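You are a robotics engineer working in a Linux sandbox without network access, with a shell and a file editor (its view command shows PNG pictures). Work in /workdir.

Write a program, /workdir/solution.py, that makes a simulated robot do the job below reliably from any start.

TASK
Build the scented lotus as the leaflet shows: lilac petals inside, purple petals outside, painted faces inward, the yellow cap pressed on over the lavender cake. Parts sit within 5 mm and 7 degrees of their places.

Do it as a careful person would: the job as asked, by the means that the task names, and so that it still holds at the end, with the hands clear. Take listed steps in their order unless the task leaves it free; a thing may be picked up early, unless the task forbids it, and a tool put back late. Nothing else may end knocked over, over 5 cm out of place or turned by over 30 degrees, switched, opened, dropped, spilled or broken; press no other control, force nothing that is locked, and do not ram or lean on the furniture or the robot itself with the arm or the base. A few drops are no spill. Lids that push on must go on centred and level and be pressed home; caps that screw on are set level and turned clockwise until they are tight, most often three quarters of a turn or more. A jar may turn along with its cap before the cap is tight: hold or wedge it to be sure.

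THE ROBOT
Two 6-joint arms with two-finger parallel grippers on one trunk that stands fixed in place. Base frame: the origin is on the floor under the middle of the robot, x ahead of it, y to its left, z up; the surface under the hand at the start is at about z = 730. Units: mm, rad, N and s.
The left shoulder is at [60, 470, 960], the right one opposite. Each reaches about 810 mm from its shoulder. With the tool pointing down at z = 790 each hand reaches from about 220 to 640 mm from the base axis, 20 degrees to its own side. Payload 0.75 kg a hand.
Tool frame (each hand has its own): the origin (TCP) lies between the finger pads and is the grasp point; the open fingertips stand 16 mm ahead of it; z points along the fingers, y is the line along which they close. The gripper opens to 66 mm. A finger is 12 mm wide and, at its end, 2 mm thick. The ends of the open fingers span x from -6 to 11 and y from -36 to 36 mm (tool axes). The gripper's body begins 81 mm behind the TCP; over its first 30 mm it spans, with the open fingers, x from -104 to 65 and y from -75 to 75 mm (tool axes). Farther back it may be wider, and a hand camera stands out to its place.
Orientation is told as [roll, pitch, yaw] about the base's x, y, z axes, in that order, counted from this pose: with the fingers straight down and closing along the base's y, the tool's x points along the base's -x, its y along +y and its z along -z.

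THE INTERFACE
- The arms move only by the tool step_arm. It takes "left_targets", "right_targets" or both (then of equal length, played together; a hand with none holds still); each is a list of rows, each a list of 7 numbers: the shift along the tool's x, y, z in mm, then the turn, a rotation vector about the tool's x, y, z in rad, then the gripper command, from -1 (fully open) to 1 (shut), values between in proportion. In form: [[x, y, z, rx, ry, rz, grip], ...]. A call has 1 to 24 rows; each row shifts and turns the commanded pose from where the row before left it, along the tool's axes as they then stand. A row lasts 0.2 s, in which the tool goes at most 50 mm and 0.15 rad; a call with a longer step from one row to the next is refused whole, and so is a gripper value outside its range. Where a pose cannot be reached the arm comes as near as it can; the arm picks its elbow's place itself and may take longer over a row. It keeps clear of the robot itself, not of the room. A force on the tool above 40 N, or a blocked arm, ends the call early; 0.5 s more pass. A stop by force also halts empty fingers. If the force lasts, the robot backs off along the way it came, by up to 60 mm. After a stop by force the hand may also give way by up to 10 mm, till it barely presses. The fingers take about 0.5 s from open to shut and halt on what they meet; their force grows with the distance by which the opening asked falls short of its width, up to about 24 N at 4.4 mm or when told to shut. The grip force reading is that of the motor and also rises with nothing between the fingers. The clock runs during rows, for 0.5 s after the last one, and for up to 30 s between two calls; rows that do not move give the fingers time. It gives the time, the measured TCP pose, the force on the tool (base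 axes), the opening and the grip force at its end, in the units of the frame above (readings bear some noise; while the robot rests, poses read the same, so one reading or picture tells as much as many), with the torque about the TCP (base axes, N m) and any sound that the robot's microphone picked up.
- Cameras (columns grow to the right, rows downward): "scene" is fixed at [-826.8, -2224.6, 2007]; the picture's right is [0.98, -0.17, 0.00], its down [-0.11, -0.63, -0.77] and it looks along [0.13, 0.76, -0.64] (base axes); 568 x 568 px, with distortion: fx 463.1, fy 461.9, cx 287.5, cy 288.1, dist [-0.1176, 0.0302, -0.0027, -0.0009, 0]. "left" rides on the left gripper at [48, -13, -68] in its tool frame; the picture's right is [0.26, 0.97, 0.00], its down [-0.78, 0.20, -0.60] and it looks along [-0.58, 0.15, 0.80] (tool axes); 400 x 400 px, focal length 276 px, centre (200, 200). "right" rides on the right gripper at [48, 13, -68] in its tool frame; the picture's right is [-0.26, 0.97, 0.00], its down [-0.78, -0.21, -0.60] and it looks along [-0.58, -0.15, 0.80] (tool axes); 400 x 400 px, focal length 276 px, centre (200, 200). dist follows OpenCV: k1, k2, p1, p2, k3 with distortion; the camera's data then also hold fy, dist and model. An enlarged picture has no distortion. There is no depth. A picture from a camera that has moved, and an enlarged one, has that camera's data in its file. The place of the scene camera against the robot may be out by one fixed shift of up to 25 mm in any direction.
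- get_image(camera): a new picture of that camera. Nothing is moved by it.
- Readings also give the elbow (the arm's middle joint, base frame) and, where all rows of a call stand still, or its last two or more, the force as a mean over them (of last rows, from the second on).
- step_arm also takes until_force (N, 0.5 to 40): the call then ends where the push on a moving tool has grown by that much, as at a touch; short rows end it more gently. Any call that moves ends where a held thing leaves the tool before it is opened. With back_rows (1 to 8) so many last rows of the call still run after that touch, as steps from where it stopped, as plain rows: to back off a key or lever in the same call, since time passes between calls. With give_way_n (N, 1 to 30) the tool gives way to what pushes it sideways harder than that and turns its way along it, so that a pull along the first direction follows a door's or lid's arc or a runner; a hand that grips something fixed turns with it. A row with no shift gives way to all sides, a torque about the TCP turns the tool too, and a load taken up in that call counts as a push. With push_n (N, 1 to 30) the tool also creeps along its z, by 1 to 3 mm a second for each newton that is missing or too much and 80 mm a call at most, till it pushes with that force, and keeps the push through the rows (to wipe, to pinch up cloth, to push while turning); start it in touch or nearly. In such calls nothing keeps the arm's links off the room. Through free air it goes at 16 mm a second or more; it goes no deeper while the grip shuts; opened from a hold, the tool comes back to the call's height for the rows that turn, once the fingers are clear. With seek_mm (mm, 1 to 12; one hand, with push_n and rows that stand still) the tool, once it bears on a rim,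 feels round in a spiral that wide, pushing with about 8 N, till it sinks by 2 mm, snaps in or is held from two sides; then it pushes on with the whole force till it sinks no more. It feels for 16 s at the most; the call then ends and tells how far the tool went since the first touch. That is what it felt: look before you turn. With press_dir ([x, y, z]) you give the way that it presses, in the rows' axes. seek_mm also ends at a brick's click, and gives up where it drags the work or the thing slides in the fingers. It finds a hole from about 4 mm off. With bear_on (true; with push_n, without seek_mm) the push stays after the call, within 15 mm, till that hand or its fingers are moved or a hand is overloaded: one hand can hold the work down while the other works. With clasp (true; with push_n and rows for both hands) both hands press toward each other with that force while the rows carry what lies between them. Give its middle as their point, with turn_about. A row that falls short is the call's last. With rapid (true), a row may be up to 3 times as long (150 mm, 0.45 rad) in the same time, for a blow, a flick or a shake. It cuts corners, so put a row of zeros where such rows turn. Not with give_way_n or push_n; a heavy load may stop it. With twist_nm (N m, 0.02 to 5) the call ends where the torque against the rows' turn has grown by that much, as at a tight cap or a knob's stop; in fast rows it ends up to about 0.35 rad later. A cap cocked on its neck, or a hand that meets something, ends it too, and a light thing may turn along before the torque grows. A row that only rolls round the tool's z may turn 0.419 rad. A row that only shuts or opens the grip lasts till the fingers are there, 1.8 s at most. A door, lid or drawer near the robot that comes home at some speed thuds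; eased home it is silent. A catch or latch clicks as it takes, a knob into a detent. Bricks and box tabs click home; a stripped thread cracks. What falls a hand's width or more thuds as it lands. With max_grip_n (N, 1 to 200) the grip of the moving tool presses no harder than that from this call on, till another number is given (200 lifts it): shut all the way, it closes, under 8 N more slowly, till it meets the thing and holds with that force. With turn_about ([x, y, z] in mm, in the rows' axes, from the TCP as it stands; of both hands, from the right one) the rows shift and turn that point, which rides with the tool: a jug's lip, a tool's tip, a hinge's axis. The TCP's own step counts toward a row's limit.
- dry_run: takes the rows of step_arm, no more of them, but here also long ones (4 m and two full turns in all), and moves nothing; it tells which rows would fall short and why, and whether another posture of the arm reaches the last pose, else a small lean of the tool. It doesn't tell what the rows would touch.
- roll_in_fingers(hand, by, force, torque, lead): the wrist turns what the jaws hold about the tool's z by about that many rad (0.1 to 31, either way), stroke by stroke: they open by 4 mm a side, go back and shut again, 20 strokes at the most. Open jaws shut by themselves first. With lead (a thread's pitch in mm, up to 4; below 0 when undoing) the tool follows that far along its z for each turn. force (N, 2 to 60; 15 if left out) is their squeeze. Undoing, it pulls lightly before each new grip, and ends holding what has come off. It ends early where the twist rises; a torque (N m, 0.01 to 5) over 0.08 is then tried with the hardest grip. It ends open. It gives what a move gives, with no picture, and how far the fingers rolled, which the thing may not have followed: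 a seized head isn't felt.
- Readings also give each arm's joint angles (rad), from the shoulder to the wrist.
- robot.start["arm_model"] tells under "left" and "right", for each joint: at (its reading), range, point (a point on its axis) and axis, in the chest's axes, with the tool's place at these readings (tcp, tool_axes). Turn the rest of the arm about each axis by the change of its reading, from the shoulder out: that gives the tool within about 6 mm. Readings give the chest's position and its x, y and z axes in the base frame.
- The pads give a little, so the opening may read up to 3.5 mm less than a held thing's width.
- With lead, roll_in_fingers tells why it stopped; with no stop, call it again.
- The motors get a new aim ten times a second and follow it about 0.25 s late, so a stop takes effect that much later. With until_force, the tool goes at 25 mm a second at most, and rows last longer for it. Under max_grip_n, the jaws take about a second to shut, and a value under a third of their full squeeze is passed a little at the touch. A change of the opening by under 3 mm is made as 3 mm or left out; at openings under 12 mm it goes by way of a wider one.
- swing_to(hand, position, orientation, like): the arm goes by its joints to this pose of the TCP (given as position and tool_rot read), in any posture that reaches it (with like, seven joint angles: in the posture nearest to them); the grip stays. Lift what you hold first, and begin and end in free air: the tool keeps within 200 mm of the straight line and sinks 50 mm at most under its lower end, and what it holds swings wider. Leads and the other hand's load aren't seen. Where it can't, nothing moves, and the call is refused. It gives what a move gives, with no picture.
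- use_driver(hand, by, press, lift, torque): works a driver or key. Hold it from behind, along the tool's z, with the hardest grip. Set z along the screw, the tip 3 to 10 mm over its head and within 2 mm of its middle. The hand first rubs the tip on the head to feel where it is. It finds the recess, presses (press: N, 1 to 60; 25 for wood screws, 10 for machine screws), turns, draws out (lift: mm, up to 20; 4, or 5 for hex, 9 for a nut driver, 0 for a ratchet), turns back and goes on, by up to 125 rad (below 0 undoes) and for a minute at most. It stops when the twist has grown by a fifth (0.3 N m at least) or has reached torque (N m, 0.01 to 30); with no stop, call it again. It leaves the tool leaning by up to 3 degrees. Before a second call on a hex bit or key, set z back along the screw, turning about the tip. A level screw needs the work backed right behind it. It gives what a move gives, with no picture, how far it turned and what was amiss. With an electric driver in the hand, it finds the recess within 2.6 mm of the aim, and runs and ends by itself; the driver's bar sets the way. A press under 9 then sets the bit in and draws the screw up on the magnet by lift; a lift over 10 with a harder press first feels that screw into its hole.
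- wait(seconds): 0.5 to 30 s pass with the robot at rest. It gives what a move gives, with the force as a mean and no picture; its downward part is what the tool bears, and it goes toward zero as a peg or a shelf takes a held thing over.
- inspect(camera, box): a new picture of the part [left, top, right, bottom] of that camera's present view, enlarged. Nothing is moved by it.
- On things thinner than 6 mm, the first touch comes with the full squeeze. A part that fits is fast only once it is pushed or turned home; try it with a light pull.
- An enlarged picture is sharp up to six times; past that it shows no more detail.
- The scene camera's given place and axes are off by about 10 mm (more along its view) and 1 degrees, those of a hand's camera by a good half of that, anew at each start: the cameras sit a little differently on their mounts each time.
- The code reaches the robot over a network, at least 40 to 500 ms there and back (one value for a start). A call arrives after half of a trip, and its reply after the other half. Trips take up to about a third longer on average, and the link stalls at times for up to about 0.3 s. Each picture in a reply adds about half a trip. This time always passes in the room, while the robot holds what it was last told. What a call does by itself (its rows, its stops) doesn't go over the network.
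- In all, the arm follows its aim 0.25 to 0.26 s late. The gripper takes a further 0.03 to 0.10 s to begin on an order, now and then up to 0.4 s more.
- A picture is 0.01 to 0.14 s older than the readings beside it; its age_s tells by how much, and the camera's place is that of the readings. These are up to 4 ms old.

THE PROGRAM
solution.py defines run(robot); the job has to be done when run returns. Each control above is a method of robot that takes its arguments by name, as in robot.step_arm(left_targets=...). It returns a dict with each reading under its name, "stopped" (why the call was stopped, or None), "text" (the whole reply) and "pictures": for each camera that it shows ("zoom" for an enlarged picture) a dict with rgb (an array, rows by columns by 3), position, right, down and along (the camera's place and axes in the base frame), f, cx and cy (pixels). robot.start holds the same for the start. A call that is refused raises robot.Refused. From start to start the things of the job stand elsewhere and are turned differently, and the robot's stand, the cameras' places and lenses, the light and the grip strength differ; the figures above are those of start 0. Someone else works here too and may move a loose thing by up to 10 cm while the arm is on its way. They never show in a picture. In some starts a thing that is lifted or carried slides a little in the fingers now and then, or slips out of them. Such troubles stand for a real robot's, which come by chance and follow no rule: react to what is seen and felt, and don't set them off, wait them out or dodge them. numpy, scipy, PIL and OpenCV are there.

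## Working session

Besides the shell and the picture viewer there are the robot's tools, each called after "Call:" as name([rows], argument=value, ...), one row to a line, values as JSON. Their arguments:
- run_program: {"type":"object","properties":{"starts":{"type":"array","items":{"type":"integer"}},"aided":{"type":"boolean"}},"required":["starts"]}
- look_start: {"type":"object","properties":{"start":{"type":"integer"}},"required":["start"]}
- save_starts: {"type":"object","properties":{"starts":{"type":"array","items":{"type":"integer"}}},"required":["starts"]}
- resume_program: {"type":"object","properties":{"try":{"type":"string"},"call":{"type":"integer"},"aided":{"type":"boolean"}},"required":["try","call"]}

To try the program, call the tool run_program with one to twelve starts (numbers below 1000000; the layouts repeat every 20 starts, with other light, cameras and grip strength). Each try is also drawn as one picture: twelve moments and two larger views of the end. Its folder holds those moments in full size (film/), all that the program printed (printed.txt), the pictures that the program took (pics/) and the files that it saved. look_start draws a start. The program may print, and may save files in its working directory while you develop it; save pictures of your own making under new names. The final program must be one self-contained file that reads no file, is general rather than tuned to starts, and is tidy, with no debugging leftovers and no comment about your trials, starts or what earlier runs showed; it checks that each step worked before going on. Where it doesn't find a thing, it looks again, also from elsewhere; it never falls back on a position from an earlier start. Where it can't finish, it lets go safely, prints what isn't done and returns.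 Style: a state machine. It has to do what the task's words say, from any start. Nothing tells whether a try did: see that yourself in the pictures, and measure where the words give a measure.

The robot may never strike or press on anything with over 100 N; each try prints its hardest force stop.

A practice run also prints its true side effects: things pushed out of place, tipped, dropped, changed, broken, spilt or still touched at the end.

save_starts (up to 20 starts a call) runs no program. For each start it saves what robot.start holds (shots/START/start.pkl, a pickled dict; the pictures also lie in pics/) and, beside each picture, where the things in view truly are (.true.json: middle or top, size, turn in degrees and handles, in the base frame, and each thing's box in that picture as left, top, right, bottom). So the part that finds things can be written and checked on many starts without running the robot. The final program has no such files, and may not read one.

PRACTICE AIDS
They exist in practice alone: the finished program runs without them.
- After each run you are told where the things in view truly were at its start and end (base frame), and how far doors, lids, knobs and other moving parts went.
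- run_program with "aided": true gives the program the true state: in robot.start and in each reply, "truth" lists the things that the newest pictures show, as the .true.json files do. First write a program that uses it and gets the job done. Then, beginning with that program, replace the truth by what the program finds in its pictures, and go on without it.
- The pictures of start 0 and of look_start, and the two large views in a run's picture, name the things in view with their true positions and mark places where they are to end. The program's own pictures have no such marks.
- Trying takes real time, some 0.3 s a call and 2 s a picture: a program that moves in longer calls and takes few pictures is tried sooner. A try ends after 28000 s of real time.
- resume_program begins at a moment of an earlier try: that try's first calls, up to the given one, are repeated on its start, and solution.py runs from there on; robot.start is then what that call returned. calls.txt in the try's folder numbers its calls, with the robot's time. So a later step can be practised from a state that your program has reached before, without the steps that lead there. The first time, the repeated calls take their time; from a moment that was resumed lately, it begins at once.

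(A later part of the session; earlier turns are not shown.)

```bash
cd /workdir && ls && wc -l src/* && cat build.sh && cat src/a_*.py src/b_*.py src/c_*.py
```

```text
build.sh
dev
pics
runs
shots
solution.py
src
start0
tmp
   154 src/a_geo.py
   169 src/b_vis.py
   215 src/c_parts.py
    90 src/d_rig.py
   314 src/e_arm.py
   171 src/f_cell.py
    98 src/g_find.py
   239 src/h_plan.py
   153 src/i_sense.py
   592 src/j_job.py
    68 src/x_dbg.py
  2263 total
#!/bin/bash
# usage: build.sh [python lines appended]
cd /workdir; cat src/[a-x]_*.py > solution.py; for l in "$@"; do echo "$l" >> solution.py; done; python3 -c "import ast;ast.parse(open('solution.py').read())"; wc -l solution.py
from collections import Counter
from dataclasses import dataclass, replace
from itertools import product, takewhile

import cv2
import numpy as np
from scipy.spatial.transform import Rotation

# ---------------------------------------------------------------- geometry

X, Y, Z = np.eye(3)
rad = np.radians


def unit(v):
    return v / (np.linalg.norm(v, axis=-1, keepdims=True) + 1e-12)


def wrap(angle, period=2 * np.pi):
    return (angle + period / 2) % period - period / 2


def heading(v):
    return np.arctan2(v[1], v[0])


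def direction(azimuth, elevation=0.0):
    flat = np.cos(elevation)
    return np.array([flat * np.cos(azimuth), flat * np.sin(azimuth), np.sin(elevation)])


def rotation(vector):
    return cv2.Rodrigues(np.asarray(vector, float))[0]


def rotation_vector(R):
    return Rotation.from_matrix(R).as_rotvec()


def frame(R=np.eye(3), p=(0, 0, 0)):
    T = np.eye(4)
    T[:3, :3], T[:3, 3] = R, p
    return T


def shift(x, y, z):
    return frame(p=(x, y, z))


def turn(axis, angle):
    return frame(rotation(axis * angle))


def inverse(T):
    return frame(T[:3, :3].T, -T[:3, :3].T @ T[:3, 3])


def apply(T, points):
    return points @ T[:3, :3].T + T[:3, 3]


def gap(A, B):
    """Shift and turn (outer axes) that take pose A to pose B."""
    return np.r_[B[:3, 3] - A[:3, 3], rotation_vector(B[:3, :3] @ A[:3, :3].T)]


def nudge(T, step):
    return frame(rotation(step[3:]) @ T[:3, :3], T[:3, 3] + step[:3])


def lifted(T, height):
    return shift(0, 0, height) @ T


def about(pivot, vector):
    """A turn by this rotation vector about a point."""
    R = rotation(vector)
    return frame(R, pivot - R @ pivot)


def swing(a, b):
    """The shortest rotation vector that takes direction a to direction b."""
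    normal = np.cross(a, b)
    return unit(normal) * np.arctan2(np.linalg.norm(normal), a @ b)


def skew(v):
    return np.array([[0, -v[2], v[1]], [v[2], 0, -v[0]], [-v[1], v[0], 0]])


def nearest_rotation(columns):
    u, _, v = np.linalg.svd(np.array(columns, float).T)
    return u @ v


# -------------------------------------------------------------- kinematics

HANDS = ("left", "right")
SIDE = {"left": -1, "right": 1}
SHOULDER = {"left": np.array([60, 470, 960.0]), "right": np.array([60, -470, 960.0])}
UPPER_ARM, UPPER_BEND, FOREARM, HAND_LENGTH = 305.85, 0.196, 300.0, 199.7
JOINT_MIN = np.array([-2.95, -1.7, 0.36, -2.4, 0.22, -2.98])
JOINT_MAX = np.array([2.95, 1.17, 2.9, 2.4, 2.12, 2.98])
STIFFNESS = np.array([140, 260, 260, 100, 200, 50]) * 1000.0
DOWN = turn(Y, np.pi)
MOUNT = {
    "left": frame(nearest_rotation([[.26, .97, 0], [-.78, .2, -.6], [-.58, .15, .8]]), [48, -13, -68]),
    "right": frame(nearest_rotation([[-.26, .97, 0], [-.78, -.21, -.6], [-.58, -.15, .8]]), [48, 13, -68]),
}


def chain(hand, q):
    """Tool pose, joint axes and a point on each axis."""
    s = SIDE[hand]
    waist = rotation(Z * s * q[0])
    fore = waist @ rotation(Y * (q[1] + q[2]))
    rolled = fore @ rotation(Z * s * q[3])
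    pitched = rolled @ rotation(Y * q[4])
    elbow = SHOULDER[hand] + UPPER_ARM * direction(s * q[0], np.pi / 2 - q[1] - UPPER_BEND)
    wrist = elbow + FOREARM * fore[:, 2]
    tool = frame(pitched @ rotation(Z * s * q[5]), wrist + HAND_LENGTH * pitched[:, 2])
    axes = np.array([s * Z, waist[:, 1], waist[:, 1], s * fore[:, 2], rolled[:, 1], s * pitched[:, 2]])
    return tool, axes, np.array([SHOULDER[hand], SHOULDER[hand], elbow, wrist, wrist, wrist])


def forward(hand, q):
    return chain(hand, q)[0]


def jacobian(hand, q, point):
    _, axes, origins = chain(hand, q)
    return np.vstack([np.cross(axes, point - origins).T, axes.T])


def backward(hand, T):
    """Joint angles for a tool pose, elbow up and wrist pitched down; None if it is too far."""
    s = SIDE[hand]
    wrist = T[:3, 3] - HAND_LENGTH * T[:3, 2] - SHOULDER[hand]
    c = (wrist @ wrist - UPPER_ARM ** 2 - FOREARM ** 2) / (2 * UPPER_ARM * FOREARM)
    if abs(c) > 1:
        return None
    bend, azimuth = np.arccos(c), heading(wrist)
    lean = np.arctan2(np.hypot(*wrist[:2]), wrist[2]) - np.arctan2(FOREARM * np.sin(bend), UPPER_ARM + FOREARM * c)
    M = (rotation(Z * azimuth) @ rotation(Y * (lean + bend))).T @ T[:3, :3]
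    return np.array([s * azimuth, lean - UPPER_BEND, bend + UPPER_BEND, s * heading(M[:, 2]),
                     np.arccos(np.clip(M[2, 2], -1, 1)), s * np.arctan2(M[2, 1], -M[2, 0])])


def hand_moment(hand, q):
    """Per joint: the lever of the hand's weight, in hand lengths."""
    tool, axes, _ = chain(hand, q)
    return axes @ np.cross(tool[:3, 2], -Z)


# ------------------------------------------------------------------ vision

class View:
    """A picture with the estimated pose of its camera and a mask of the hand's own fingers."""

    def __init__(self, picture, pose, tone=None):
        self.rgb = picture["rgb"].astype(np.float32)
        self.pose, self.tone = pose, tone
        self.f = picture["f"]
        self.centre = np.array([picture["cx"], picture["cy"]]) - 0.5
        r, g, b = np.moveaxis(self.rgb, 2, 0)
        channels = np.dstack([0.3 * r + 0.5 * g + 0.2 * b, 0.7 * (g - 0.5 * (r + b)), 0.4 * (r - b)])
        self.channels = cv2.GaussianBlur(channels, (0, 0), 0.8)
        self.free = np.ones(r.shape, np.uint8)

    @property
    def eye(self):
        return self.pose[:3, 3]

    def project(self, points):
        local = (points - self.eye) @ self.pose[:3, :3]
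        return local[..., :2] / np.maximum(local[..., 2:], 1.0) * self.f + self.centre

    def rays(self, pixels):
        flat = (pixels - self.centre) / self.f
        return unit(np.concatenate([flat, np.ones_like(flat[..., :1])], -1) @ self.pose[:3, :3].T)

    def hit_level(self, pixels, height):
        rays = self.rays(pixels)
        return self.eye + rays * (height - self.eye[2]) / np.minimum(rays[..., 2:], -1e-3)

    def cover(self, corners, margin=3):
        """Marks the convex body with these corners as hiding what lies behind it."""
        hull = cv2.convexHull(np.clip(self.project(corners), -2e4, 2e4).astype(np.int32))
        cv2.fillConvexPoly(self.free, hull, 0)
        cv2.polylines(self.free, [hull], True, 0, 2 * margin)

    def shows(self, points):
        return sample(self.free.astype(np.float32), self.project(points), cv2.BORDER_CONSTANT) > 0.99


def sample(image, pixels, border=cv2.BORDER_REPLICATE):
    flat = np.clip(pixels, -1e4, 1e4).astype(np.float32).reshape(-1, 2)
    count = len(flat)
    grid = np.resize(flat, (count // 1024 + 1, 1024, 2))
    values = cv2.remap(image, grid, None, cv2.INTER_LINEAR, borderMode=border)
    return values.reshape(-1, *image.shape[2:])[:count].reshape(pixels.shape[:-1] + image.shape[2:])


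# A model's edges are rows of: point, tangent, the direction of the brighter side (or zeros),
# the normals of the two faces that meet there, and the kind of edge.
RIDGE, CREASE, SUNKEN = 0, 1, 2
NONE = np.zeros(3)


def segment(a, b, count, normals=(NONE, NONE), kind=RIDGE, bright=NONE, trim=0.8):
    length = np.linalg.norm(b - a)
    along = (b - a) / length
    points = a + np.outer(trim + (np.arange(count) + 0.5) / count * (length - 2 * trim), along)
    return np.hstack([points, np.tile(np.r_[along, bright, normals[0], normals[1], kind], (count, 1))])


def circle(radius, height, first, second, kind=RIDGE, bright=(0, 0), count=48):
    """An edge round the z axis; its normals are given as (outward, upward)."""
    out = np.array([direction(a) for a in (np.arange(count) + 0.5) * 2 * np.pi / count])
    parts = [r * out + z * Z for r, z in ((radius, height), bright, first, second)]
    return np.hstack([parts[0], np.cross(Z, out), *parts[1:], np.full((count, 1), kind)])


def moved(T, edges):
    vectors = (edges[:, :15].reshape(-1, 5, 3) @ T[:3, :3].T).reshape(-1, 15)
    vectors[:, :3] += T[:3, 3]
    return np.hstack([vectors, edges[:, 15:]])


def facing(edges, eye):
    sight = unit(eye - edges[:, :3])
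    first, second = (edges[:, 9:12] * sight).sum(1), (edges[:, 12:15] * sight).sum(1)
    return edges[np.where(edges[:, 15] == CREASE, np.minimum(first, second), np.maximum(first, second)) > 0.06]


def behind_box(points, eye, pose, low, high, skip=0.3):
    """Which points the box hides from the eye."""
    back = inverse(pose)
    start = apply(back, points)
    way = apply(back, eye) - start
    length = np.linalg.norm(way, axis=1)
    way = way / length[:, None] + 1e-9
    a, b = (low - start) / way, (high - start) / way
    enter, leave = np.minimum(a, b).max(1), np.maximum(a, b).min(1)
    return (enter < leave) & (leave > skip) & (enter < length)


def behind_cylinder(points, eye, radius, low, high):
    """Which points a cylinder round the z axis hides from the eye."""
    way = eye - points
    limits = np.clip((np.array([low, high]) - points[:, 2:]) / (way[:, 2:] + 1e-9), 0, 1)
    nearest = np.clip(-(points * way)[:, :2].sum(1) / ((way[:, :2] ** 2).sum(1) + 1e-9), limits.min(1), limits.max(1))
    return (np.linalg.norm((points + nearest[:, None] * way)[:, :2], axis=1) < radius) & (np.ptp(limits, axis=1) > 0)


def image_normals(view, edges):
    """Pixels of the edge points, their tangents and normals, and which way along the normal is brighter."""
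    pixels = view.project(edges[:, :3])
    tangents = (view.project(edges[:, :3] + 0.3 * edges[:, 3:6]) - pixels) / 0.3
    normals = unit(tangents)[:, ::-1] * [-1, 1]
    side = ((view.project(edges[:, :3] + 0.3 * edges[:, 6:9]) - pixels) * normals).sum(1)
    return pixels, tangents, normals, np.sign(side.round(6))


def search_edges(view, edges, reach):
    """For each edge point the five strongest steps in the picture along its normal: offsets and strengths."""
    pixels, tangents, normals, side = image_normals(view, edges)
    stride = unit(tangents) * np.clip(0.5 * np.linalg.norm(tangents, axis=1, keepdims=True), 0.7, 3)
    across = np.arange(-reach - 2, reach + 3)[None, :, None] * normals[:, None]
    profile = sum(sample(view.channels, (pixels + k * stride)[:, None] + across) for k in (-1.5, -0.5, 0.5, 1.5)) / 4
    slope = (profile[:, 2:] - profile[:, :-2]) / 2
    strength = np.linalg.norm(slope, axis=2) * np.where(side[:, None] * slope[..., 0] < 0, 0.4, 1)
    before, here, after = strength[:, :-2], strength[:, 1:-1], strength[:, 2:]
    peak = (here > before) & (here >= after)
    offsets = np.arange(-reach, reach + 1) + peak * 0.5 * (before - after) / np.minimum(before - 2 * here + after, -1e-6)
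    best = np.argsort(-here * peak, 1)[:, :5]
    return normals, np.take_along_axis(offsets, best, 1), np.take_along_axis(here * peak, best, 1)


class Fit:
    """The pose at which a model's edges lie on those of the pictures, coarse to fine.

    'info' is the inverse covariance that the pictures give, 'match' the share of edge points found."""

    def __init__(self, views, model, guess, spread, scales, hidden=None, contrast=2.0):
        self.pose, self.info, self.match, self.count = guess, np.zeros((6, 6)), 0.0, 0
        prior = np.linalg.inv(spread) if np.ndim(spread) == 2 else np.diag(np.asarray(spread, float) ** -2)
        for scale in scales:
            groups = [self._gather(view, model, scale, hidden) for view in views]
            groups = [g for g in groups if g]
            if not groups:
                self.match = 0.0
                return
            step, pull = np.zeros(6), prior @ gap(self.pose, guess)
            for _ in range(5):
                self.info, push, found = np.zeros((6, 6)), pull.copy(), []
                for rows, offsets, strengths, sigma in groups:
                    trust = strengths ** 2 / (strengths ** 2 + contrast ** 2)
                    votes = trust * np.exp(-0.5 * ((offsets - (rows @ step)[:, None]) / sigma) ** 2)
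                    total = votes.sum(1)
                    weight = total / (total + 0.15) * np.sqrt(trust.max(1))
                    self.info += rows.T @ (rows * weight[:, None]) / (4 * sigma ** 2)
                    push += rows.T @ (weight * (votes * offsets).sum(1) / (total + 1e-12)) / (4 * sigma ** 2)
                    found.append(weight)
                step = np.linalg.solve(self.info + prior, push)
            self.pose = nudge(self.pose, step)
            self.match, self.count = np.concatenate(found).mean(), sum(map(len, found))

    def _gather(self, view, model, scale, hidden):
        edges = moved(self.pose, model.edges(apply(inverse(self.pose), view.eye)))
        usable = view.shows(edges[:, :3]) & (np.linalg.norm(np.cross(edges[:, 3:6], unit(edges[:, :3] - view.eye)), axis=1) > 0.15)
        if hidden:
            usable &= ~hidden(edges[:, :3], view.eye)
        edges = edges[usable]
        if len(edges) < 8:
            return None
        local = apply(inverse(view.pose), edges[:, :3])
        sigma = max(scale * view.f / np.median(local[:, 2]), 0.7)
        normals, offsets, strengths = search_edges(view, edges, int(2.5 * sigma + 2))
        slide = np.c_[normals, -(normals * local[:, :2]).sum(1) / local[:, 2]] * view.f / local[:, 2:] @ view.pose[:3, :3].T
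        return np.c_[slide, np.cross(edges[:, :3] - self.pose[:3, 3], slide)], offsets, strengths, sigma


# ------------------------------------------------- shapes of hand and parts

OUT, IN, UP, UNDER = (1, 0), (-1, 0), (0, 1), (0, -1)


def box_side(out, half, z):
    """The two ends of a rectangle's side that faces the given way."""
    return [np.r_[(out + k * np.cross(Z, out))[:2] * half, z] for k in (-1, 1)]


class Fingers:
    """The fingers at a given opening, in the tool frame."""

    def __init__(self, opening):
        self.opening = opening

    def corners(self, side, back):
        """The cross-section of one finger so far behind its tip."""
        return np.array([[x, side * (self.opening / 2 + y), 16 - back]
                         for x in (-1.52 - 0.35 * back, 8.37 + 0.19 * back) for y in (0.093 * back, 1.56 + 0.45 * back)])

    def edges(self, eye):
        rows = []
        for side in (1, -1):
            tip, root = self.corners(side, 0), self.corners(side, 34)
            rows += [segment(tip[3], root[3], 20, bright=side * Y + Z), segment(tip[0], root[0], 16, bright=-side * Y),
                     segment(tip[0], tip[2], 6, bright=Z), segment(tip[2], tip[3], 2, bright=Z, trim=0.4)]
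        return np.vstack(rows)

    def boxes(self, hand):
        """Boxes that enclose fingers, rail, body, bracket, camera and wrist: low and high corners."""
        y = MOUNT[hand][1, 3]
        boxes = [([-32, -75, -102], [25, 75, -76]), ([-40, -38, -175], [35, 38, -95]),
                 ([-111, -24, -140], [-35, 24, -90]), ([30, y - 15, -100], [66, y + 15, -56]),
                 ([-35, -42, -232], [35, 42, -175])]
        for side in (1, -1):
            for near, far in ((0, 4), (4, 9), (9, 15), (15, 22), (22, 32), (32, 45), (45, 60), (60, 92)):
                corners = np.vstack([self.corners(side, near), self.corners(side, min(far, 64))])
                bulge = 10 * X * (far > 50)
                boxes.append((np.r_[corners.min(0)[:2], 16 - far] - bulge / 2, corners.max(0) + bulge))
        return np.array(boxes, float)


class Base:
    """The lotus base: origin in the middle of its underside, x towards an inner socket."""

    RADIUS, FLOOR, RING_TOP = 92.0, 24.7, 34.6
    HALF_SOCKET = np.array([5.87, 14.89])

    def __init__(self):
        self.sockets = [turn(Z, rad(36 * k)) @ (shift(76.95, 0, 46.42) @ turn(Y, rad(32)) if k % 2 else
                                                shift(41.81, 0, 49.0) @ turn(Y, rad(12))) for k in range(10)]
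        bevel, mouth = (0.7, 0.7), (-0.8, 0.6)
        self.all_edges = np.vstack([moved(s, self._socket_edges(s)) for s in self.sockets] + [
            circle(25.28, self.RING_TOP, UP, OUT, bright=IN), circle(23.27, self.RING_TOP, UP, mouth, bright=OUT),
            circle(21.29, self.RING_TOP - 2.14, mouth, mouth, bright=OUT), circle(25.54, self.FLOOR, OUT, UP, CREASE, OUT),
            circle(self.RADIUS, 4.5, OUT, OUT, count=140), circle(self.RADIUS, 19.34, OUT, bevel, count=140),
            circle(88.18, self.FLOOR, UP, bevel, count=140)])
        block = np.array([[x, y, z] for x in (-6, 6) for y in (-15, -5, 5, 15) for z in (0, -10, -20)])
        self.socket_points = [apply(s, block) for s in self.sockets]
        self.disc_points = np.vstack([circle(r, z, UP, UP, count=int(r * 0.6))[:, :3] for r, z in (
            (92, 8), (90, 22), (78, self.FLOOR), (66, self.FLOOR), (54, self.FLOOR), (24, self.RING_TOP))])

    def _socket_edges(self, socket):
        def down_to_floor(point):
            return point - Z * (apply(socket, point)[2] - self.FLOOR) / socket[2, 2]

        rows = []
        for out in (X, -X, Y, -Y):
            along, count = np.cross(Z, out), 8 if out[0] else 3
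            chamfer = 0.47 * Z - 0.88 * out
            wall = box_side(out, self.HALF_SOCKET, -4)
            feet = [down_to_floor(p) for p in wall]
            rows += [segment(*box_side(out, [5.52, 14.44], 0), count, (Z, out), bright=-out, trim=1.8),
                     segment(*box_side(out, [3.79, 12.81], 0), count, (Z, chamfer), bright=out),
                     segment(*box_side(out, [2.31, 11.25], -2.05), count, (chamfer, chamfer), SUNKEN, out),
                     segment(*feet, count, (out, socket[2, :3]), CREASE)]
            if out[0]:
                rows += [segment(wall[0], feet[0], 7, (out, -along)), segment(wall[1], feet[1], 7, (out, along))]
        return np.vstack(rows)

    def hides(self, points, eye, skip=0.3):
        half = self.HALF_SOCKET - 0.3
        return np.any([behind_box(points, eye, s, np.r_[-half, -45], np.r_[half, -0.3], skip) for s in self.sockets], 0)

    def covers(self, points, eye):
        return self.hides(points, eye, 0.0) | behind_cylinder(points, eye, 25.3, 0, self.RING_TOP)

    def edges(self, eye):
        edges = facing(self.all_edges, eye)
        return edges[~self.hides(edges[:, :3], eye, np.where(edges[:, 15] == SUNKEN, 6.0, 0.3))]


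class Petal:
    """A flat petal: origin at the end of its foot, z along it, the painted face towards -x."""

    FOOT, HALF_THICK = 24.0, 2.0

    def __init__(self, name, length, half_widths):
        self.name, self.length, self.middle = name, length, length / 2 * Z
        self.heights = np.r_[0, 1.2, np.linspace(self.FOOT, length, len(half_widths))]
        self.widths = np.r_[9.8, 11, half_widths]
        self.waist = self.heights[self.widths.argmax()]
        side = np.c_[0 * self.widths, self.widths, self.heights]
        ring = np.vstack([side, side[::-1] * [1, -1, 1], side[:1]])
        rows = []
        for a, b in zip(ring, ring[1:]):
            out, size = unit(np.cross(b - a, X)), np.linalg.norm(b - a)
            if size > 3:
                count = int(size / (1.2 if max(a[2], b[2]) <= self.FOOT else 3))
                rows += [segment(a + face, b + face, count, (unit(face), out), trim=0.3) for face in (2 * X, -2 * X)]
        rows += [segment(p - 2 * X, p + 2 * X, 6, (Y * np.sign(p[1]), -Z), trim=0.5) for p in ring[[1, -3]]]
        self.all_edges = np.vstack(rows)
        self.points = np.array([[0, k * self.half_width(z), z] for z in np.linspace(0, length, 16) for k in (-1, -0.5, 0, 0.5, 1)])

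    def half_width(self, z):
        return np.interp(z, self.heights, self.widths, -9, -9)

    def hides(self, points, eye, margin=0.0):
        way = eye - points
        across = np.where(np.abs(way[:, :1]) < 1e-6, 1e-6, way[:, :1])
        limits = np.clip((np.array([-1, 1]) * (self.HALF_THICK + margin) - points[:, :1]) / across, 0, 1)
        probes = points + np.linspace(limits[:, :1], limits[:, 1:], 9) * way
        return (np.abs(probes[..., 1]) < self.half_width(probes[..., 2]) + margin).any(0) & (np.ptp(limits, axis=1) > 0)

    def covers(self, points, eye):
        return self.hides(points, eye, 1.0)

    def edges(self, eye):
        sight = unit(eye - self.all_edges[:, :3])
        edges = self.all_edges[np.maximum((self.all_edges[:, 9:12] * sight).sum(1), (self.all_edges[:, 12:15] * sight).sum(1)) > 0.01]
        return edges[~self.hides(edges[:, :3], eye, -0.25)]


class Holder:
    """A block on the board with a slot for a petal's foot: origin on the board, the slot along y."""

    HALF, TOP = np.array([8.3, 17.9]), 20.0
    SEAT = shift(0, 0, 4)

    def __init__(self):
        rows = []
        for out in (X, -X, Y, -Y):
            along, count = np.cross(Z, out), 12 if out[0] else 9
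            top, feet, mouth = (box_side(out, *level) for level in ((self.HALF, self.TOP), (self.HALF, 0), ([3.7, 13.2], self.TOP)))
            rows += [segment(*top, count, (Z, out)), segment(*feet, count, (out, Z), CREASE), segment(*mouth, count, (Z, Z), bright=out)]
            if out[0]:
                rows += [segment(top[0], feet[0], 6, (out, -along)), segment(top[1], feet[1], 6, (out, along))]
        self.all_edges = np.vstack(rows)
        self.points = np.array([[x, y, z] for x in (-8, 8) for y in (-18, -6, 6, 18) for z in (8, self.TOP)])

    def covers(self, points, eye):
        return behind_box(points, eye, np.eye(4), np.r_[-self.HALF, 0], np.r_[self.HALF, self.TOP])

    def edges(self, eye):
        return facing(self.all_edges, eye)


class Stand:
    """A petal that leans by a given angle in its holder, in the holder's frame."""

    def __init__(self, petal, lean):
        self.petal, self.seat = petal, about(12 * Z, lean * Y) @ Holder.SEAT

    def edges(self, eye):
        back = inverse(self.seat)
        block, leaf = HOLDER.edges(eye), moved(self.seat, self.petal.edges(apply(back, eye)))
        return np.vstack([block[~self.petal.covers(apply(back, block[:, :3]), apply(back, eye))], leaf[leaf[:, 2] > Holder.TOP]])


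class Round:
    """A round part: origin in the middle of its underside. The wall is given as (radius, height)."""

    def __init__(self, name, wall, rims):
        self.name, self.rims = name, np.vstack(rims)
        wall = np.array(wall, float)
        self.radius, self.length = wall.max(0)
        self.middle = self.length / 2 * Z
        normals = unit(np.gradient(wall, axis=0))[:, ::-1] * [1, -1]
        out = circle(1, 0, NONE[:2], NONE[:2], count=48)[:, :3]
        self.skin = np.concatenate([m[:, :1, None] * out + m[:, 1:, None] * Z for m in (wall, normals)], 2)
        self.points = self.skin[np.linspace(0, len(wall) - 1, 3).astype(int), ::4, :3].reshape(-1, 3)

    def covers(self, points, eye):
        return behind_cylinder(points, eye, self.radius + 0.7, -0.7, self.length + 0.7)

    def edges(self, eye):
        front = (self.skin[..., 3:] * (eye - self.skin[..., :3])).sum(2, keepdims=True)
        field = np.concatenate([self.skin, front], 2)
        contour = []
        for a, b in ((field, np.roll(field, 1, 1)), (field[1:], field[:-1])):
            crossing = a[..., 6] * b[..., 6] < 0
            a, b = a[crossing], b[crossing]
            contour.append(a + (b - a) * a[:, 6:] / (a[:, 6:] - b[:, 6:]))
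        contour = np.vstack(contour)
        tangents = unit(np.cross(contour[:, 3:6], eye - contour[:, :3]))
        return np.vstack([facing(self.rims, eye), np.c_[contour[:, :3], tangents, np.zeros((len(contour), 10))]])


def straight_wall(radius, top):
    return [(radius, z) for z in np.arange(1, top, 1.5)] + [(radius, top)]


BASE, HOLDER = Base(), Holder()
CUP = Round("scent cup", straight_wall(21, 19.5) + [(20, 21), (20, 24.5), (19.3, 26)], [
    circle(17.05, 26, UP, UP, bright=OUT, count=60), circle(19.3, 26, UP, OUT, bright=IN, count=60),
    circle(21, 19.8, UP, OUT, bright=IN, count=60), circle(21, 0.8, OUT, UNDER)])
CAKE = Round("lavender cake", straight_wall(15, 28) + [(13.6, 30)], [
    circle(13.6, 30, UP, UP), circle(15, 28, OUT, OUT), circle(15, 1.8, OUT, OUT, count=60), circle(13.6, 0, UNDER, UNDER)])
CAP = Round("yellow cap", straight_wall(23.5, 17) + [(23.5 * np.cos(a) ** 1.1, 18 + 12 * np.sin(a) ** 1.1) for a in np.linspace(0, 1.45, 14)], [
    circle(23.5, 0.5, OUT, UNDER, count=80), circle(20.5, 0, UNDER, UNDER, bright=OUT), circle(23.5, 18, OUT, OUT, bright=UP, count=60)])
LILAC = Petal("lilac petal", 134.0, [11, 13, 15.4, 17.5, 19.6, 20.4, 20.7, 19.9, 18.2, 15.5, 11.3, 6.8, 0.8])
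PURPLE = Petal("purple petal", 164.0, [11, 15.6, 20, 23, 24.8, 26.1, 26.1, 24.9, 22.4, 18.8, 14, 8.5, 0.8])
```

```bash
cd /workdir && cat src/d_*.py src/e_*.py
```

```text
# ------------------------------------------------------------- calibration

class Rig:
    """Estimates how the arms and cameras truly stand, from sightings of the fingers and the base.

    Per hand: six joint offsets, the sag of four joints under weight, and the camera's place on its mount."""

    SPREAD = np.r_[[0.03] * 6, [0.008] * 4, 5, 4, 6, [0.008] * 3]
    JOINT_NOISE = 0.0011

    def __init__(self, level):
        self.state = {hand: np.zeros(16) for hand in HANDS}
        self.level = self.first_level = level
        self.mounts = {}
        self.places = []
        self.sightings = []

    @staticmethod
    def _bends(hand, q):
        moment = hand_moment(hand, q)
        sag = np.diag([0, np.sin(q[1] + UPPER_BEND), np.sin(q[1] + q[2]), moment[3], moment[4], 0])
        return np.hstack([np.eye(6), sag[:, 1:5]])

    def true_joints(self, hand, q):
        return q + self._bends(hand, q) @ self.state[hand][:10]

    def read_joints(self, hand, true):
        q = 2 * true - self.true_joints(hand, true)
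        return q + true - self.true_joints(hand, q)

    def tool(self, hand, q):
        return forward(hand, self.true_joints(hand, q))

    def mount(self, hand):
        return nudge(MOUNT[hand], self.state[hand][10:])

    def base(self, index=-1):
        x, y, yaw = self.places[index]
        return shift(x, y, self.level) @ turn(Z, yaw)

    def add_mount(self, hand, mount, info):
        self.mounts[hand] = mount, info
        self.solve()

    def new_place(self, pose):
        self.places.append(np.r_[pose[:2, 3], heading(pose[:, 0])])

    def add_sighting(self, hand, q, base_in_camera, covariance):
        self.sightings.append((hand, q, len(self.places) - 1, base_in_camera, covariance))
        self.solve()

    def sighting_terms(self, hand, q, place, base_in_camera, covariance):
        """Misfit of one sighting, its change with the hand's 16 numbers, and its covariance."""
        true = self.true_joints(hand, q)
        tool = forward(hand, true)
        camera = tool @ self.mount(hand)
        seen = camera @ base_in_camera
        by_joint = jacobian(hand, true, seen[:3, 3])
        R = tool[:3, :3]
        by_mount = np.block([[R, -skew(seen[:3, 3] - camera[:3, 3]) @ R], [np.zeros((3, 3)), R]])
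        return (gap(self.base(place), seen), np.hstack([by_joint @ self._bends(hand, q), by_mount]),
                covariance + self.JOINT_NOISE ** 2 * by_joint @ by_joint.T)

    def solve(self):
        size = 33 + 3 * len(self.places)
        columns = {"left": np.arange(16), "right": np.arange(16, 32)}
        for _ in range(2):
            prior = np.r_[self.SPREAD, self.SPREAD, 2.0, [1e3] * (size - 33)] ** -2.0
            now = np.r_[self.state["left"], self.state["right"], self.level - self.first_level, np.zeros(size - 33)]
            info, push = np.diag(prior), -prior * now
            for hand, (mount, weight) in self.mounts.items():
                cells = columns[hand][10:]
                info[np.ix_(cells, cells)] += weight
                push[cells] += weight @ gap(self.mount(hand), mount)
            for sighting in self.sightings:
                misfit, rows, covariance = self.sighting_terms(*sighting)
                first = 33 + 3 * sighting[2]
                cells = np.r_[columns[sighting[0]], 32, first:first + 3]
                rows = np.hstack([rows, -np.eye(6)[:, [2, 0, 1, 5]]])
                weight = np.linalg.inv(covariance)
                weight = weight / (1 + misfit @ weight @ misfit / 60 * (sighting is not self.sightings[-1]))
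                info[np.ix_(cells, cells)] += rows.T @ weight @ rows
                push[cells] -= rows.T @ weight @ misfit
            step = np.linalg.solve(info, push)
            for hand in HANDS:
                self.state[hand] = self.state[hand] + step[columns[hand]]
            self.level += step[32]
            self.places = [place + step[33 + 3 * i:36 + 3 * i] for i, place in enumerate(self.places)]


# ------------------------------------------------------------------ motion

PAD = np.array([3.5, 0, 13.0])


class Setback(Exception):
    """A step did not work; the state machine decides what to do about it."""


def box_distances(points, boxes):
    outside = np.maximum(np.maximum(boxes[:, 0] - points[:, None], points[:, None] - boxes[:, 1]), 0)
    return np.sqrt((outside ** 2).sum(2))


def box_corners(boxes):
    picks = np.array([[i, j, k] for i in (0, 1) for j in (0, 1) for k in (0, 1)])
    return boxes[:, picks, np.arange(3)]


class Arm:
    """One arm, moved in calibrated coordinates, with its friction and droop led by the command."""

    def __init__(self, cell, hand):
        self.cell, self.hand = cell, hand
        self.command = self.q
        self.grip = -1.0
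        self.trim = np.zeros((2, 6))
        self.strain = np.zeros(6)
        self.load = None
        self.tone = np.full(3, 130.0)

    @property
    def other(self):
        return self.cell.arms[HANDS[self.hand == "left"]]

    @property
    def q(self):
        return np.array(self.cell.reading[self.hand + "_joint angles"])[[0, 1, 3, 4, 5, 6]]

    @property
    def opening(self):
        return self.cell.reading[self.hand + "_grip_width"]

    @property
    def pose(self):
        return self.cell.rig.tool(self.hand, self.q)

    @property
    def camera(self):
        return self.pose @ self.cell.rig.mount(self.hand)

    def joints_for(self, pose):
        true = backward(self.hand, pose)
        if true is None:
            return None
        q = self.cell.rig.read_joints(self.hand, true)
        return q if (q > JOINT_MIN).all() and (q < JOINT_MAX).all() else None

    def joints_near(self, pose, pivot):
        """Joint angles for the pose, leaned towards the shoulder about the pivot as little as the reach demands."""
        axis = unit(np.cross(Z, SHOULDER[self.hand] - pivot))
        for angle in rad(np.arange(0, 30, 0.25)):
            q = self.joints_for(about(pivot, axis * angle) @ pose)
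            if q is not None and q[2] > 0.45 and (JOINT_MAX - q).min() > 0.01:
                return q
        return None

    def nearest(self, pose, pivot):
        q = self.joints_near(pose, pivot)
        if q is None:
            raise Setback(f"the {self.hand} arm cannot reach its goal")
        return self.cell.rig.tool(self.hand, q)

    # ----- room

    def outline(self, q):
        """Points on the hand, the forearm and what the hand holds."""
        tool, _, origins = chain(self.hand, self.cell.rig.true_joints(self.hand, q))
        corners = box_corners(Fingers(self.opening).boxes(self.hand))
        points = np.vstack([corners.reshape(-1, 3), corners.mean(1)] + ([] if self.load is None else [self.load]))
        forearm = np.linspace(origins[2], origins[3], 8)[:, None] + 30 * np.vstack([np.eye(3), -np.eye(3)])
        return np.vstack([apply(tool, points), forearm.reshape(-1, 3)])

    def room(self, ignore=(), opening=None, alone=False):
        """A function that tells how much free room the arm has at given joint angles."""
        points = self.cell.obstacles(ignore)
        neighbour = self.other.outline(self.other.q)[:0 if alone else None]
        slack = np.r_[np.zeros(len(points)), np.full(len(neighbour), 25.0)]
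        points = np.vstack([points, neighbour])
        boxes = Fingers(self.opening if opening is None else opening).boxes(self.hand)
        corners = box_corners(boxes).reshape(-1, 3)
        carried = np.zeros((0, 3)) if self.load is None else self.load
        floor = self.cell.rig.level + self.cell.unseen - 6 + np.r_[0.1 * np.maximum(-corners[:, 2], 0), np.zeros(len(carried))]

        def at(q):
            tool, _, origins = chain(self.hand, self.cell.rig.true_joints(self.hand, q))
            local, hull = apply(inverse(tool), points), apply(tool, np.vstack([corners, carried]))
            near = np.linalg.norm(local + 60 * Z, axis=1) < 250
            gaps = [60.0, (hull[:, 2] - floor).min(), self.cell.wall - max(hull[:, 1].max(), origins[2:4, 1].max() + 35)]
            if near.any():
                gaps.append((box_distances(local[near], boxes).min(1) - slack[near]).min())
                if len(carried):
                    gaps.append((np.linalg.norm(local[near, None] - carried, axis=2).min(1) - slack[near]).min() - 4)
            link = origins[3] - origins[2]
            share = np.clip((points - origins[2]) @ link / (link @ link), 0, 1)
            gaps.append((np.linalg.norm(points - origins[2] - share[:, None] * link, axis=1) - slack).min(initial=99) - 35)
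            return min(gaps)
        return at

    # ----- rows

    def _lead(self, q):
        """How far the command must lead each joint for it to move down (first row) or up."""
        lever, upper = hand_moment(self.hand, q), np.sin(q[1] + UPPER_BEND)
        down = np.array([-2.7, -26.5 - 27 * upper, -16, -6, -4.3, -3.5]) + lever * [0, -5, 2.4, -6, -7.2, 0]
        up = np.array([2.9, 2.5 - 9 * upper, -0.5, 6, 4.5, 4]) + lever * [0, -2.5, 4, -4, -4, 0]
        return np.array([down, up]) / 1000 + self.trim

    def send(self, commands, **options):
        """Plays commanded joint angles, one a row."""
        poses = [forward(self.hand, q) for q in [self.command, *commands]]
        rows = [[*map(float, gap(np.eye(4), inverse(a) @ b)), self.grip] for a, b in zip(poses, poses[1:])]
        for first in range(0, len(rows), 24):
            reply = self.cell.call("step_arm", **{self.hand + "_targets": rows[first:first + 24]}, **options)
            if reply["stopped"] or any("out of reach" in key for key in reply):
                self.anchor()
                raise Setback(f"the {self.hand} arm was stopped: {reply['stopped'] or 'out of reach'}")
        self.command = commands[-1]

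    def anchor(self):
        """Makes the commanded pose known by setting it to where the arm stands."""
        self.command, self.strain = self.q + self._lead(self.q).mean(0), np.zeros(6)
        pose = forward(self.hand, self.command)
        angles = Rotation.from_matrix((pose @ DOWN)[:3, :3]).as_euler("xyz")
        self.cell.call("swing_to", hand=self.hand, position=pose[:3, 3].tolist(), orientation=angles.tolist(),
                       like=np.insert(self.command, 2, 0).tolist())

    def follow(self, path, learn=False, force=NONE, point=NONE):
        """Moves through these joint angles, and ends with a point that rides with the tool pushing with a force."""
        path = [self.q, *path]
        strain = jacobian(self.hand, path[-1], apply(forward(self.hand, path[-1]), point))[:3].T @ force / STIFFNESS
        lead, sense, commands = self.command - self.strain - path[0], np.zeros(6), []
        for i, (a, b) in enumerate(zip(path, path[1:])):
            ahead = path[min(i + 4, len(path) - 1)] - path[max(0, min(i, len(path) - 5))]
            sense = np.where(np.abs(ahead) > 0.0007, np.sign(ahead), sense)
            down, up = self._lead(b)
            lead = np.where(sense > 0, up, np.where(sense < 0, down, np.clip(lead, down, up)))
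            commands += [a + lead, b + lead][i > 0:]
        commands = commands + np.linspace(self.strain, strain, len(commands) + 1)[1:]
        self.strain = strain
        self.send([*commands, commands[-1]])
        if learn:
            self.trim += 0.15 * np.array([sense < 0, sense > 0]) * np.clip(path[-1] - self.q, -0.01, 0.01)

    def between(self, a, b, step=36.0):
        """Joint angles from a to b, so close that the tool goes at most one step from each to the next."""
        poses = [forward(self.hand, q) for q in np.linspace(a, b, 7)]
        moves = np.array([gap(p, q) for p, q in zip(poses, poses[1:])])
        count = int(6 * max(np.linalg.norm(moves[:, :3], axis=1).max(), 330 * np.linalg.norm(moves[:, 3:], axis=1).max()) / step) + 1
        return list(np.linspace(a, b, count + 1)[1:])

    def line(self, start, goal, step, pivot=None):
        """Joint angles along a straight line between two tool poses; None if part of it is out of reach.

        With a pivot (tool axes) the tool may lean about that point where the line runs out of reach."""
        move = gap(start, goal)
        count = int(max(np.linalg.norm(move[:3]), 250 * np.linalg.norm(move[3:])) / step) + 1
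        poses = [nudge(start, move * k / count) for k in range(1, count + 1)]
        path = [self.joints_for(p) if pivot is None else self.joints_near(p, apply(p, pivot)) for p in poses]
        return None if any(q is None for q in path) else path

    def slide(self, goal, step=12.0, pivot=None):
        path = self.line(self.pose, goal, step, pivot)
        if path is None:
            raise Setback(f"the {self.hand} arm cannot reach along its line")
        self.follow(path)

    def settle(self, goal, point=(0, 0, 0), tolerance=(1.0, 1.0, 1.5), tries=4):
        """Nudges the tool until a point that rides with it is where the goal puts it (tolerance in tool axes)."""
        target = self.joints_for(goal)
        if target is None:
            raise Setback(f"the {self.hand} arm cannot reach its goal")
        for _ in range(tries):
            error = inverse(goal) @ self.pose
            if (np.abs(apply(error, np.array(point)) - point) < tolerance).all() and np.abs(target - self.q).max() < 0.014:
                return
            move = np.where(np.abs(target - self.q) > 0.0012, target - self.q, 0)
            self.follow(self.between(self.q, self.q + move / 2, 8) + self.between(self.q + move / 2, self.q + move, 8), True)

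    def route(self, goal):
        """A path to the goal that keeps clear of everything known, rising on the way if it must."""
        room, start = self.room(), self.q
        ends = [(self.cell.rig.tool(self.hand, q), q, room(q) - 2) for q in (start, goal)]

        def clear(q):
            tool = self.cell.rig.tool(self.hand, q)
            return room(q) >= min(22, *(free + 0.1 * np.linalg.norm(gap(tool, pose) * [1, 1, 1, 150, 150, 150]) for pose, _, free in ends))

        def raised(pose, q):
            straight = [self.joints_near(p, p[:3, 3]) for p in (lifted(pose, 70), pose @ shift(0, 0, -70), lifted(pose, 150))]
            folded = [np.clip(q + np.array([0, -1, -0.2, 0, 1.2, 0]) * a, JOINT_MIN, JOINT_MAX) for a in (0.3, 0.6)]
            return [[]] + [[v] for v in straight + folded if v is not None] + [[v, folded[1]] for v in straight[:2] if v is not None]

        options = [[start, *a, *b[::-1], goal] for a in raised(*ends[0][:2]) for b in raised(*ends[1][:2])]
        options.sort(key=lambda stops: np.abs(np.diff(stops, axis=0)).dot([3, 3, 2, 1, 1, 0.3]).sum())
        checked = {}
        for stops in options:
            for a, b in zip(stops, stops[1:]):
                key = a.tobytes() + b.tobytes()
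                if key not in checked:
                    checked[key] = all(clear(q) for q in self.between(a, b, 16))
                if not checked[key]:
                    break
            else:
                return [q for a, b in zip(stops, stops[1:]) for q in self.between(a, b)]
        return None

    def go(self, goal):
        path = None if goal is None else self.route(goal)
        if path is None:
            raise Setback(f"the {self.hand} arm finds no free way")
        self.play(path)

    def play(self, path):
        """Follows a route, starting and ending gently."""
        steps, goal = [self.q, *path], path[-1]
        self.follow([0.6 * steps[0] + 0.4 * steps[1], *path[:-1], 0.5 * (steps[-2] + goal), 0.15 * steps[-2] + 0.85 * goal, goal])

    def lay_down(self):
        """Lowers what the hand holds to the board and lets go of it."""
        drop = apply(self.pose, self.load)[:, 2].min() - self.cell.rig.level
        room, path = self.room(), self.line(self.pose, lifted(self.pose, -drop), 6, PAD) or []
        path = list(takewhile(lambda q: room(q) > 0, path))
        if path:
            self.follow(path)
        self.set_opening(min(self.opening + 12, 66))
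        self.load = None
        self.slide(self.pose @ shift(0, 0, -70), 10, PAD)

    def set_opening(self, width, **options):
        self.grip = float(np.clip(1 - width / 33.0, -1, 1))
        self.send([self.command] * 3, **options)

    def shut(self, force):
        self.grip = 1.0
        self.send([self.command] * (4 if force > 100 else 9), max_grip_n=force)

    def relax(self):
        """Takes the push off the joints, leaving the tool where it is."""
        start, self.strain = self.command, np.zeros(6)
        self.send(list(np.linspace(start, self.q + self._lead(self.q).mean(0), 4)[1:]))

    # ----- looking

    def view_joints(self, target, azimuth, elevation, distance, room, pixel=(200, 115)):
        """The easiest free posture in which the camera sees the target from the given side."""
        sight = -direction(azimuth, elevation)
        mount = self.cell.rig.mount(self.hand)
        aimed = rotation(swing(mount[:3, :3] @ unit(np.array([pixel[0] - 200, pixel[1] - 200, 276.0])), sight))
        options = []
        for roll in np.arange(0, 2 * np.pi, 0.2):
            R = rotation(sight * roll) @ aimed
            q = self.joints_for(frame(R, target - sight * distance - R @ mount[:3, 3]))
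            if q is not None and q[2] > 0.5 and q[4] > 0.35:
                options.append((0.5 * abs(q[3]) + 0.25 * np.abs(q - self.q).sum() + 2 * R[2, 2], q))
        return next((q for _, q in sorted(options, key=lambda o: o[0]) if room(q) > 25), None)

    def taking_in(self, pose, point):
        """The tool pose, shifted as far as it takes for the camera to have the point well inside its picture."""
        for aside in range(0, 49, 6):
            shifted = self.nearest(pose @ shift(aside, 0, 0), apply(pose, PAD + aside * X))
            local = apply(inverse(shifted @ self.cell.rig.mount(self.hand)), point)
            if local[1] / local[2] > -0.48:
                break
        return shifted

    def vantages(self, points, hidden, elevations, distances):
        """Sides (azimuth, elevation, distance) from which little hides the points, those on the arm's side first."""
        middle = points.mean(0)
        towards = heading(SHOULDER[self.hand] - middle)
        sides = [(towards + rad(a), rad(e), d) for d in distances for e in elevations for a in (0, 35, -35, 70, -70, 105, -105, 140, -140)]
        return sorted(sides, key=lambda s: int(8 * hidden(points, middle + s[2] * direction(*s[:2])).mean() + 0.5))

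    def face(self, target, sides):
        """Goes to the first of the sides that can be had and tells the direction from the target to the camera."""
        room = self.room()
        for side in sides:
            q = self.view_joints(target, *side, room)
            if q is not None and self.route(q) is not None:
                self.go(q)
                return direction(*side[:2])
        return None

    def view(self, picture, q=None, opening=None):
        tool = self.cell.rig.tool(self.hand, self.q if q is None else q)
        view = View(picture, tool @ self.cell.rig.mount(self.hand), self.tone)
        fingers = Fingers(self.opening if opening is None else opening)
        for side in (1, -1):
            view.cover(apply(tool, np.vstack([fingers.corners(side, 0), fingers.corners(side, 62)])), int(1 + view.f / 140))
        return view

    def look(self):
        return self.view(self.cell.robot.get_image(camera=self.hand)["pictures"][self.hand])

    def zoom(self, points, margin=12):
        """An enlarged view of the points."""
        local = apply(inverse(self.camera), points)
        pixels = np.clip(local[:, :2] / np.maximum(local[:, 2:], 1) * 276 + 200, 0, 400)
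        size = int(np.clip(np.ptp(pixels, axis=0).max() + 2 * margin, 67, 400))
        corner = np.clip((pixels.min(0) + pixels.max(0) - size) / 2, 0, 400 - size).astype(int)
        box = [*corner.tolist(), *(corner + size).tolist()]
        return self.view(self.cell.robot.inspect(camera=self.hand, box=box)["pictures"]["zoom"])
```

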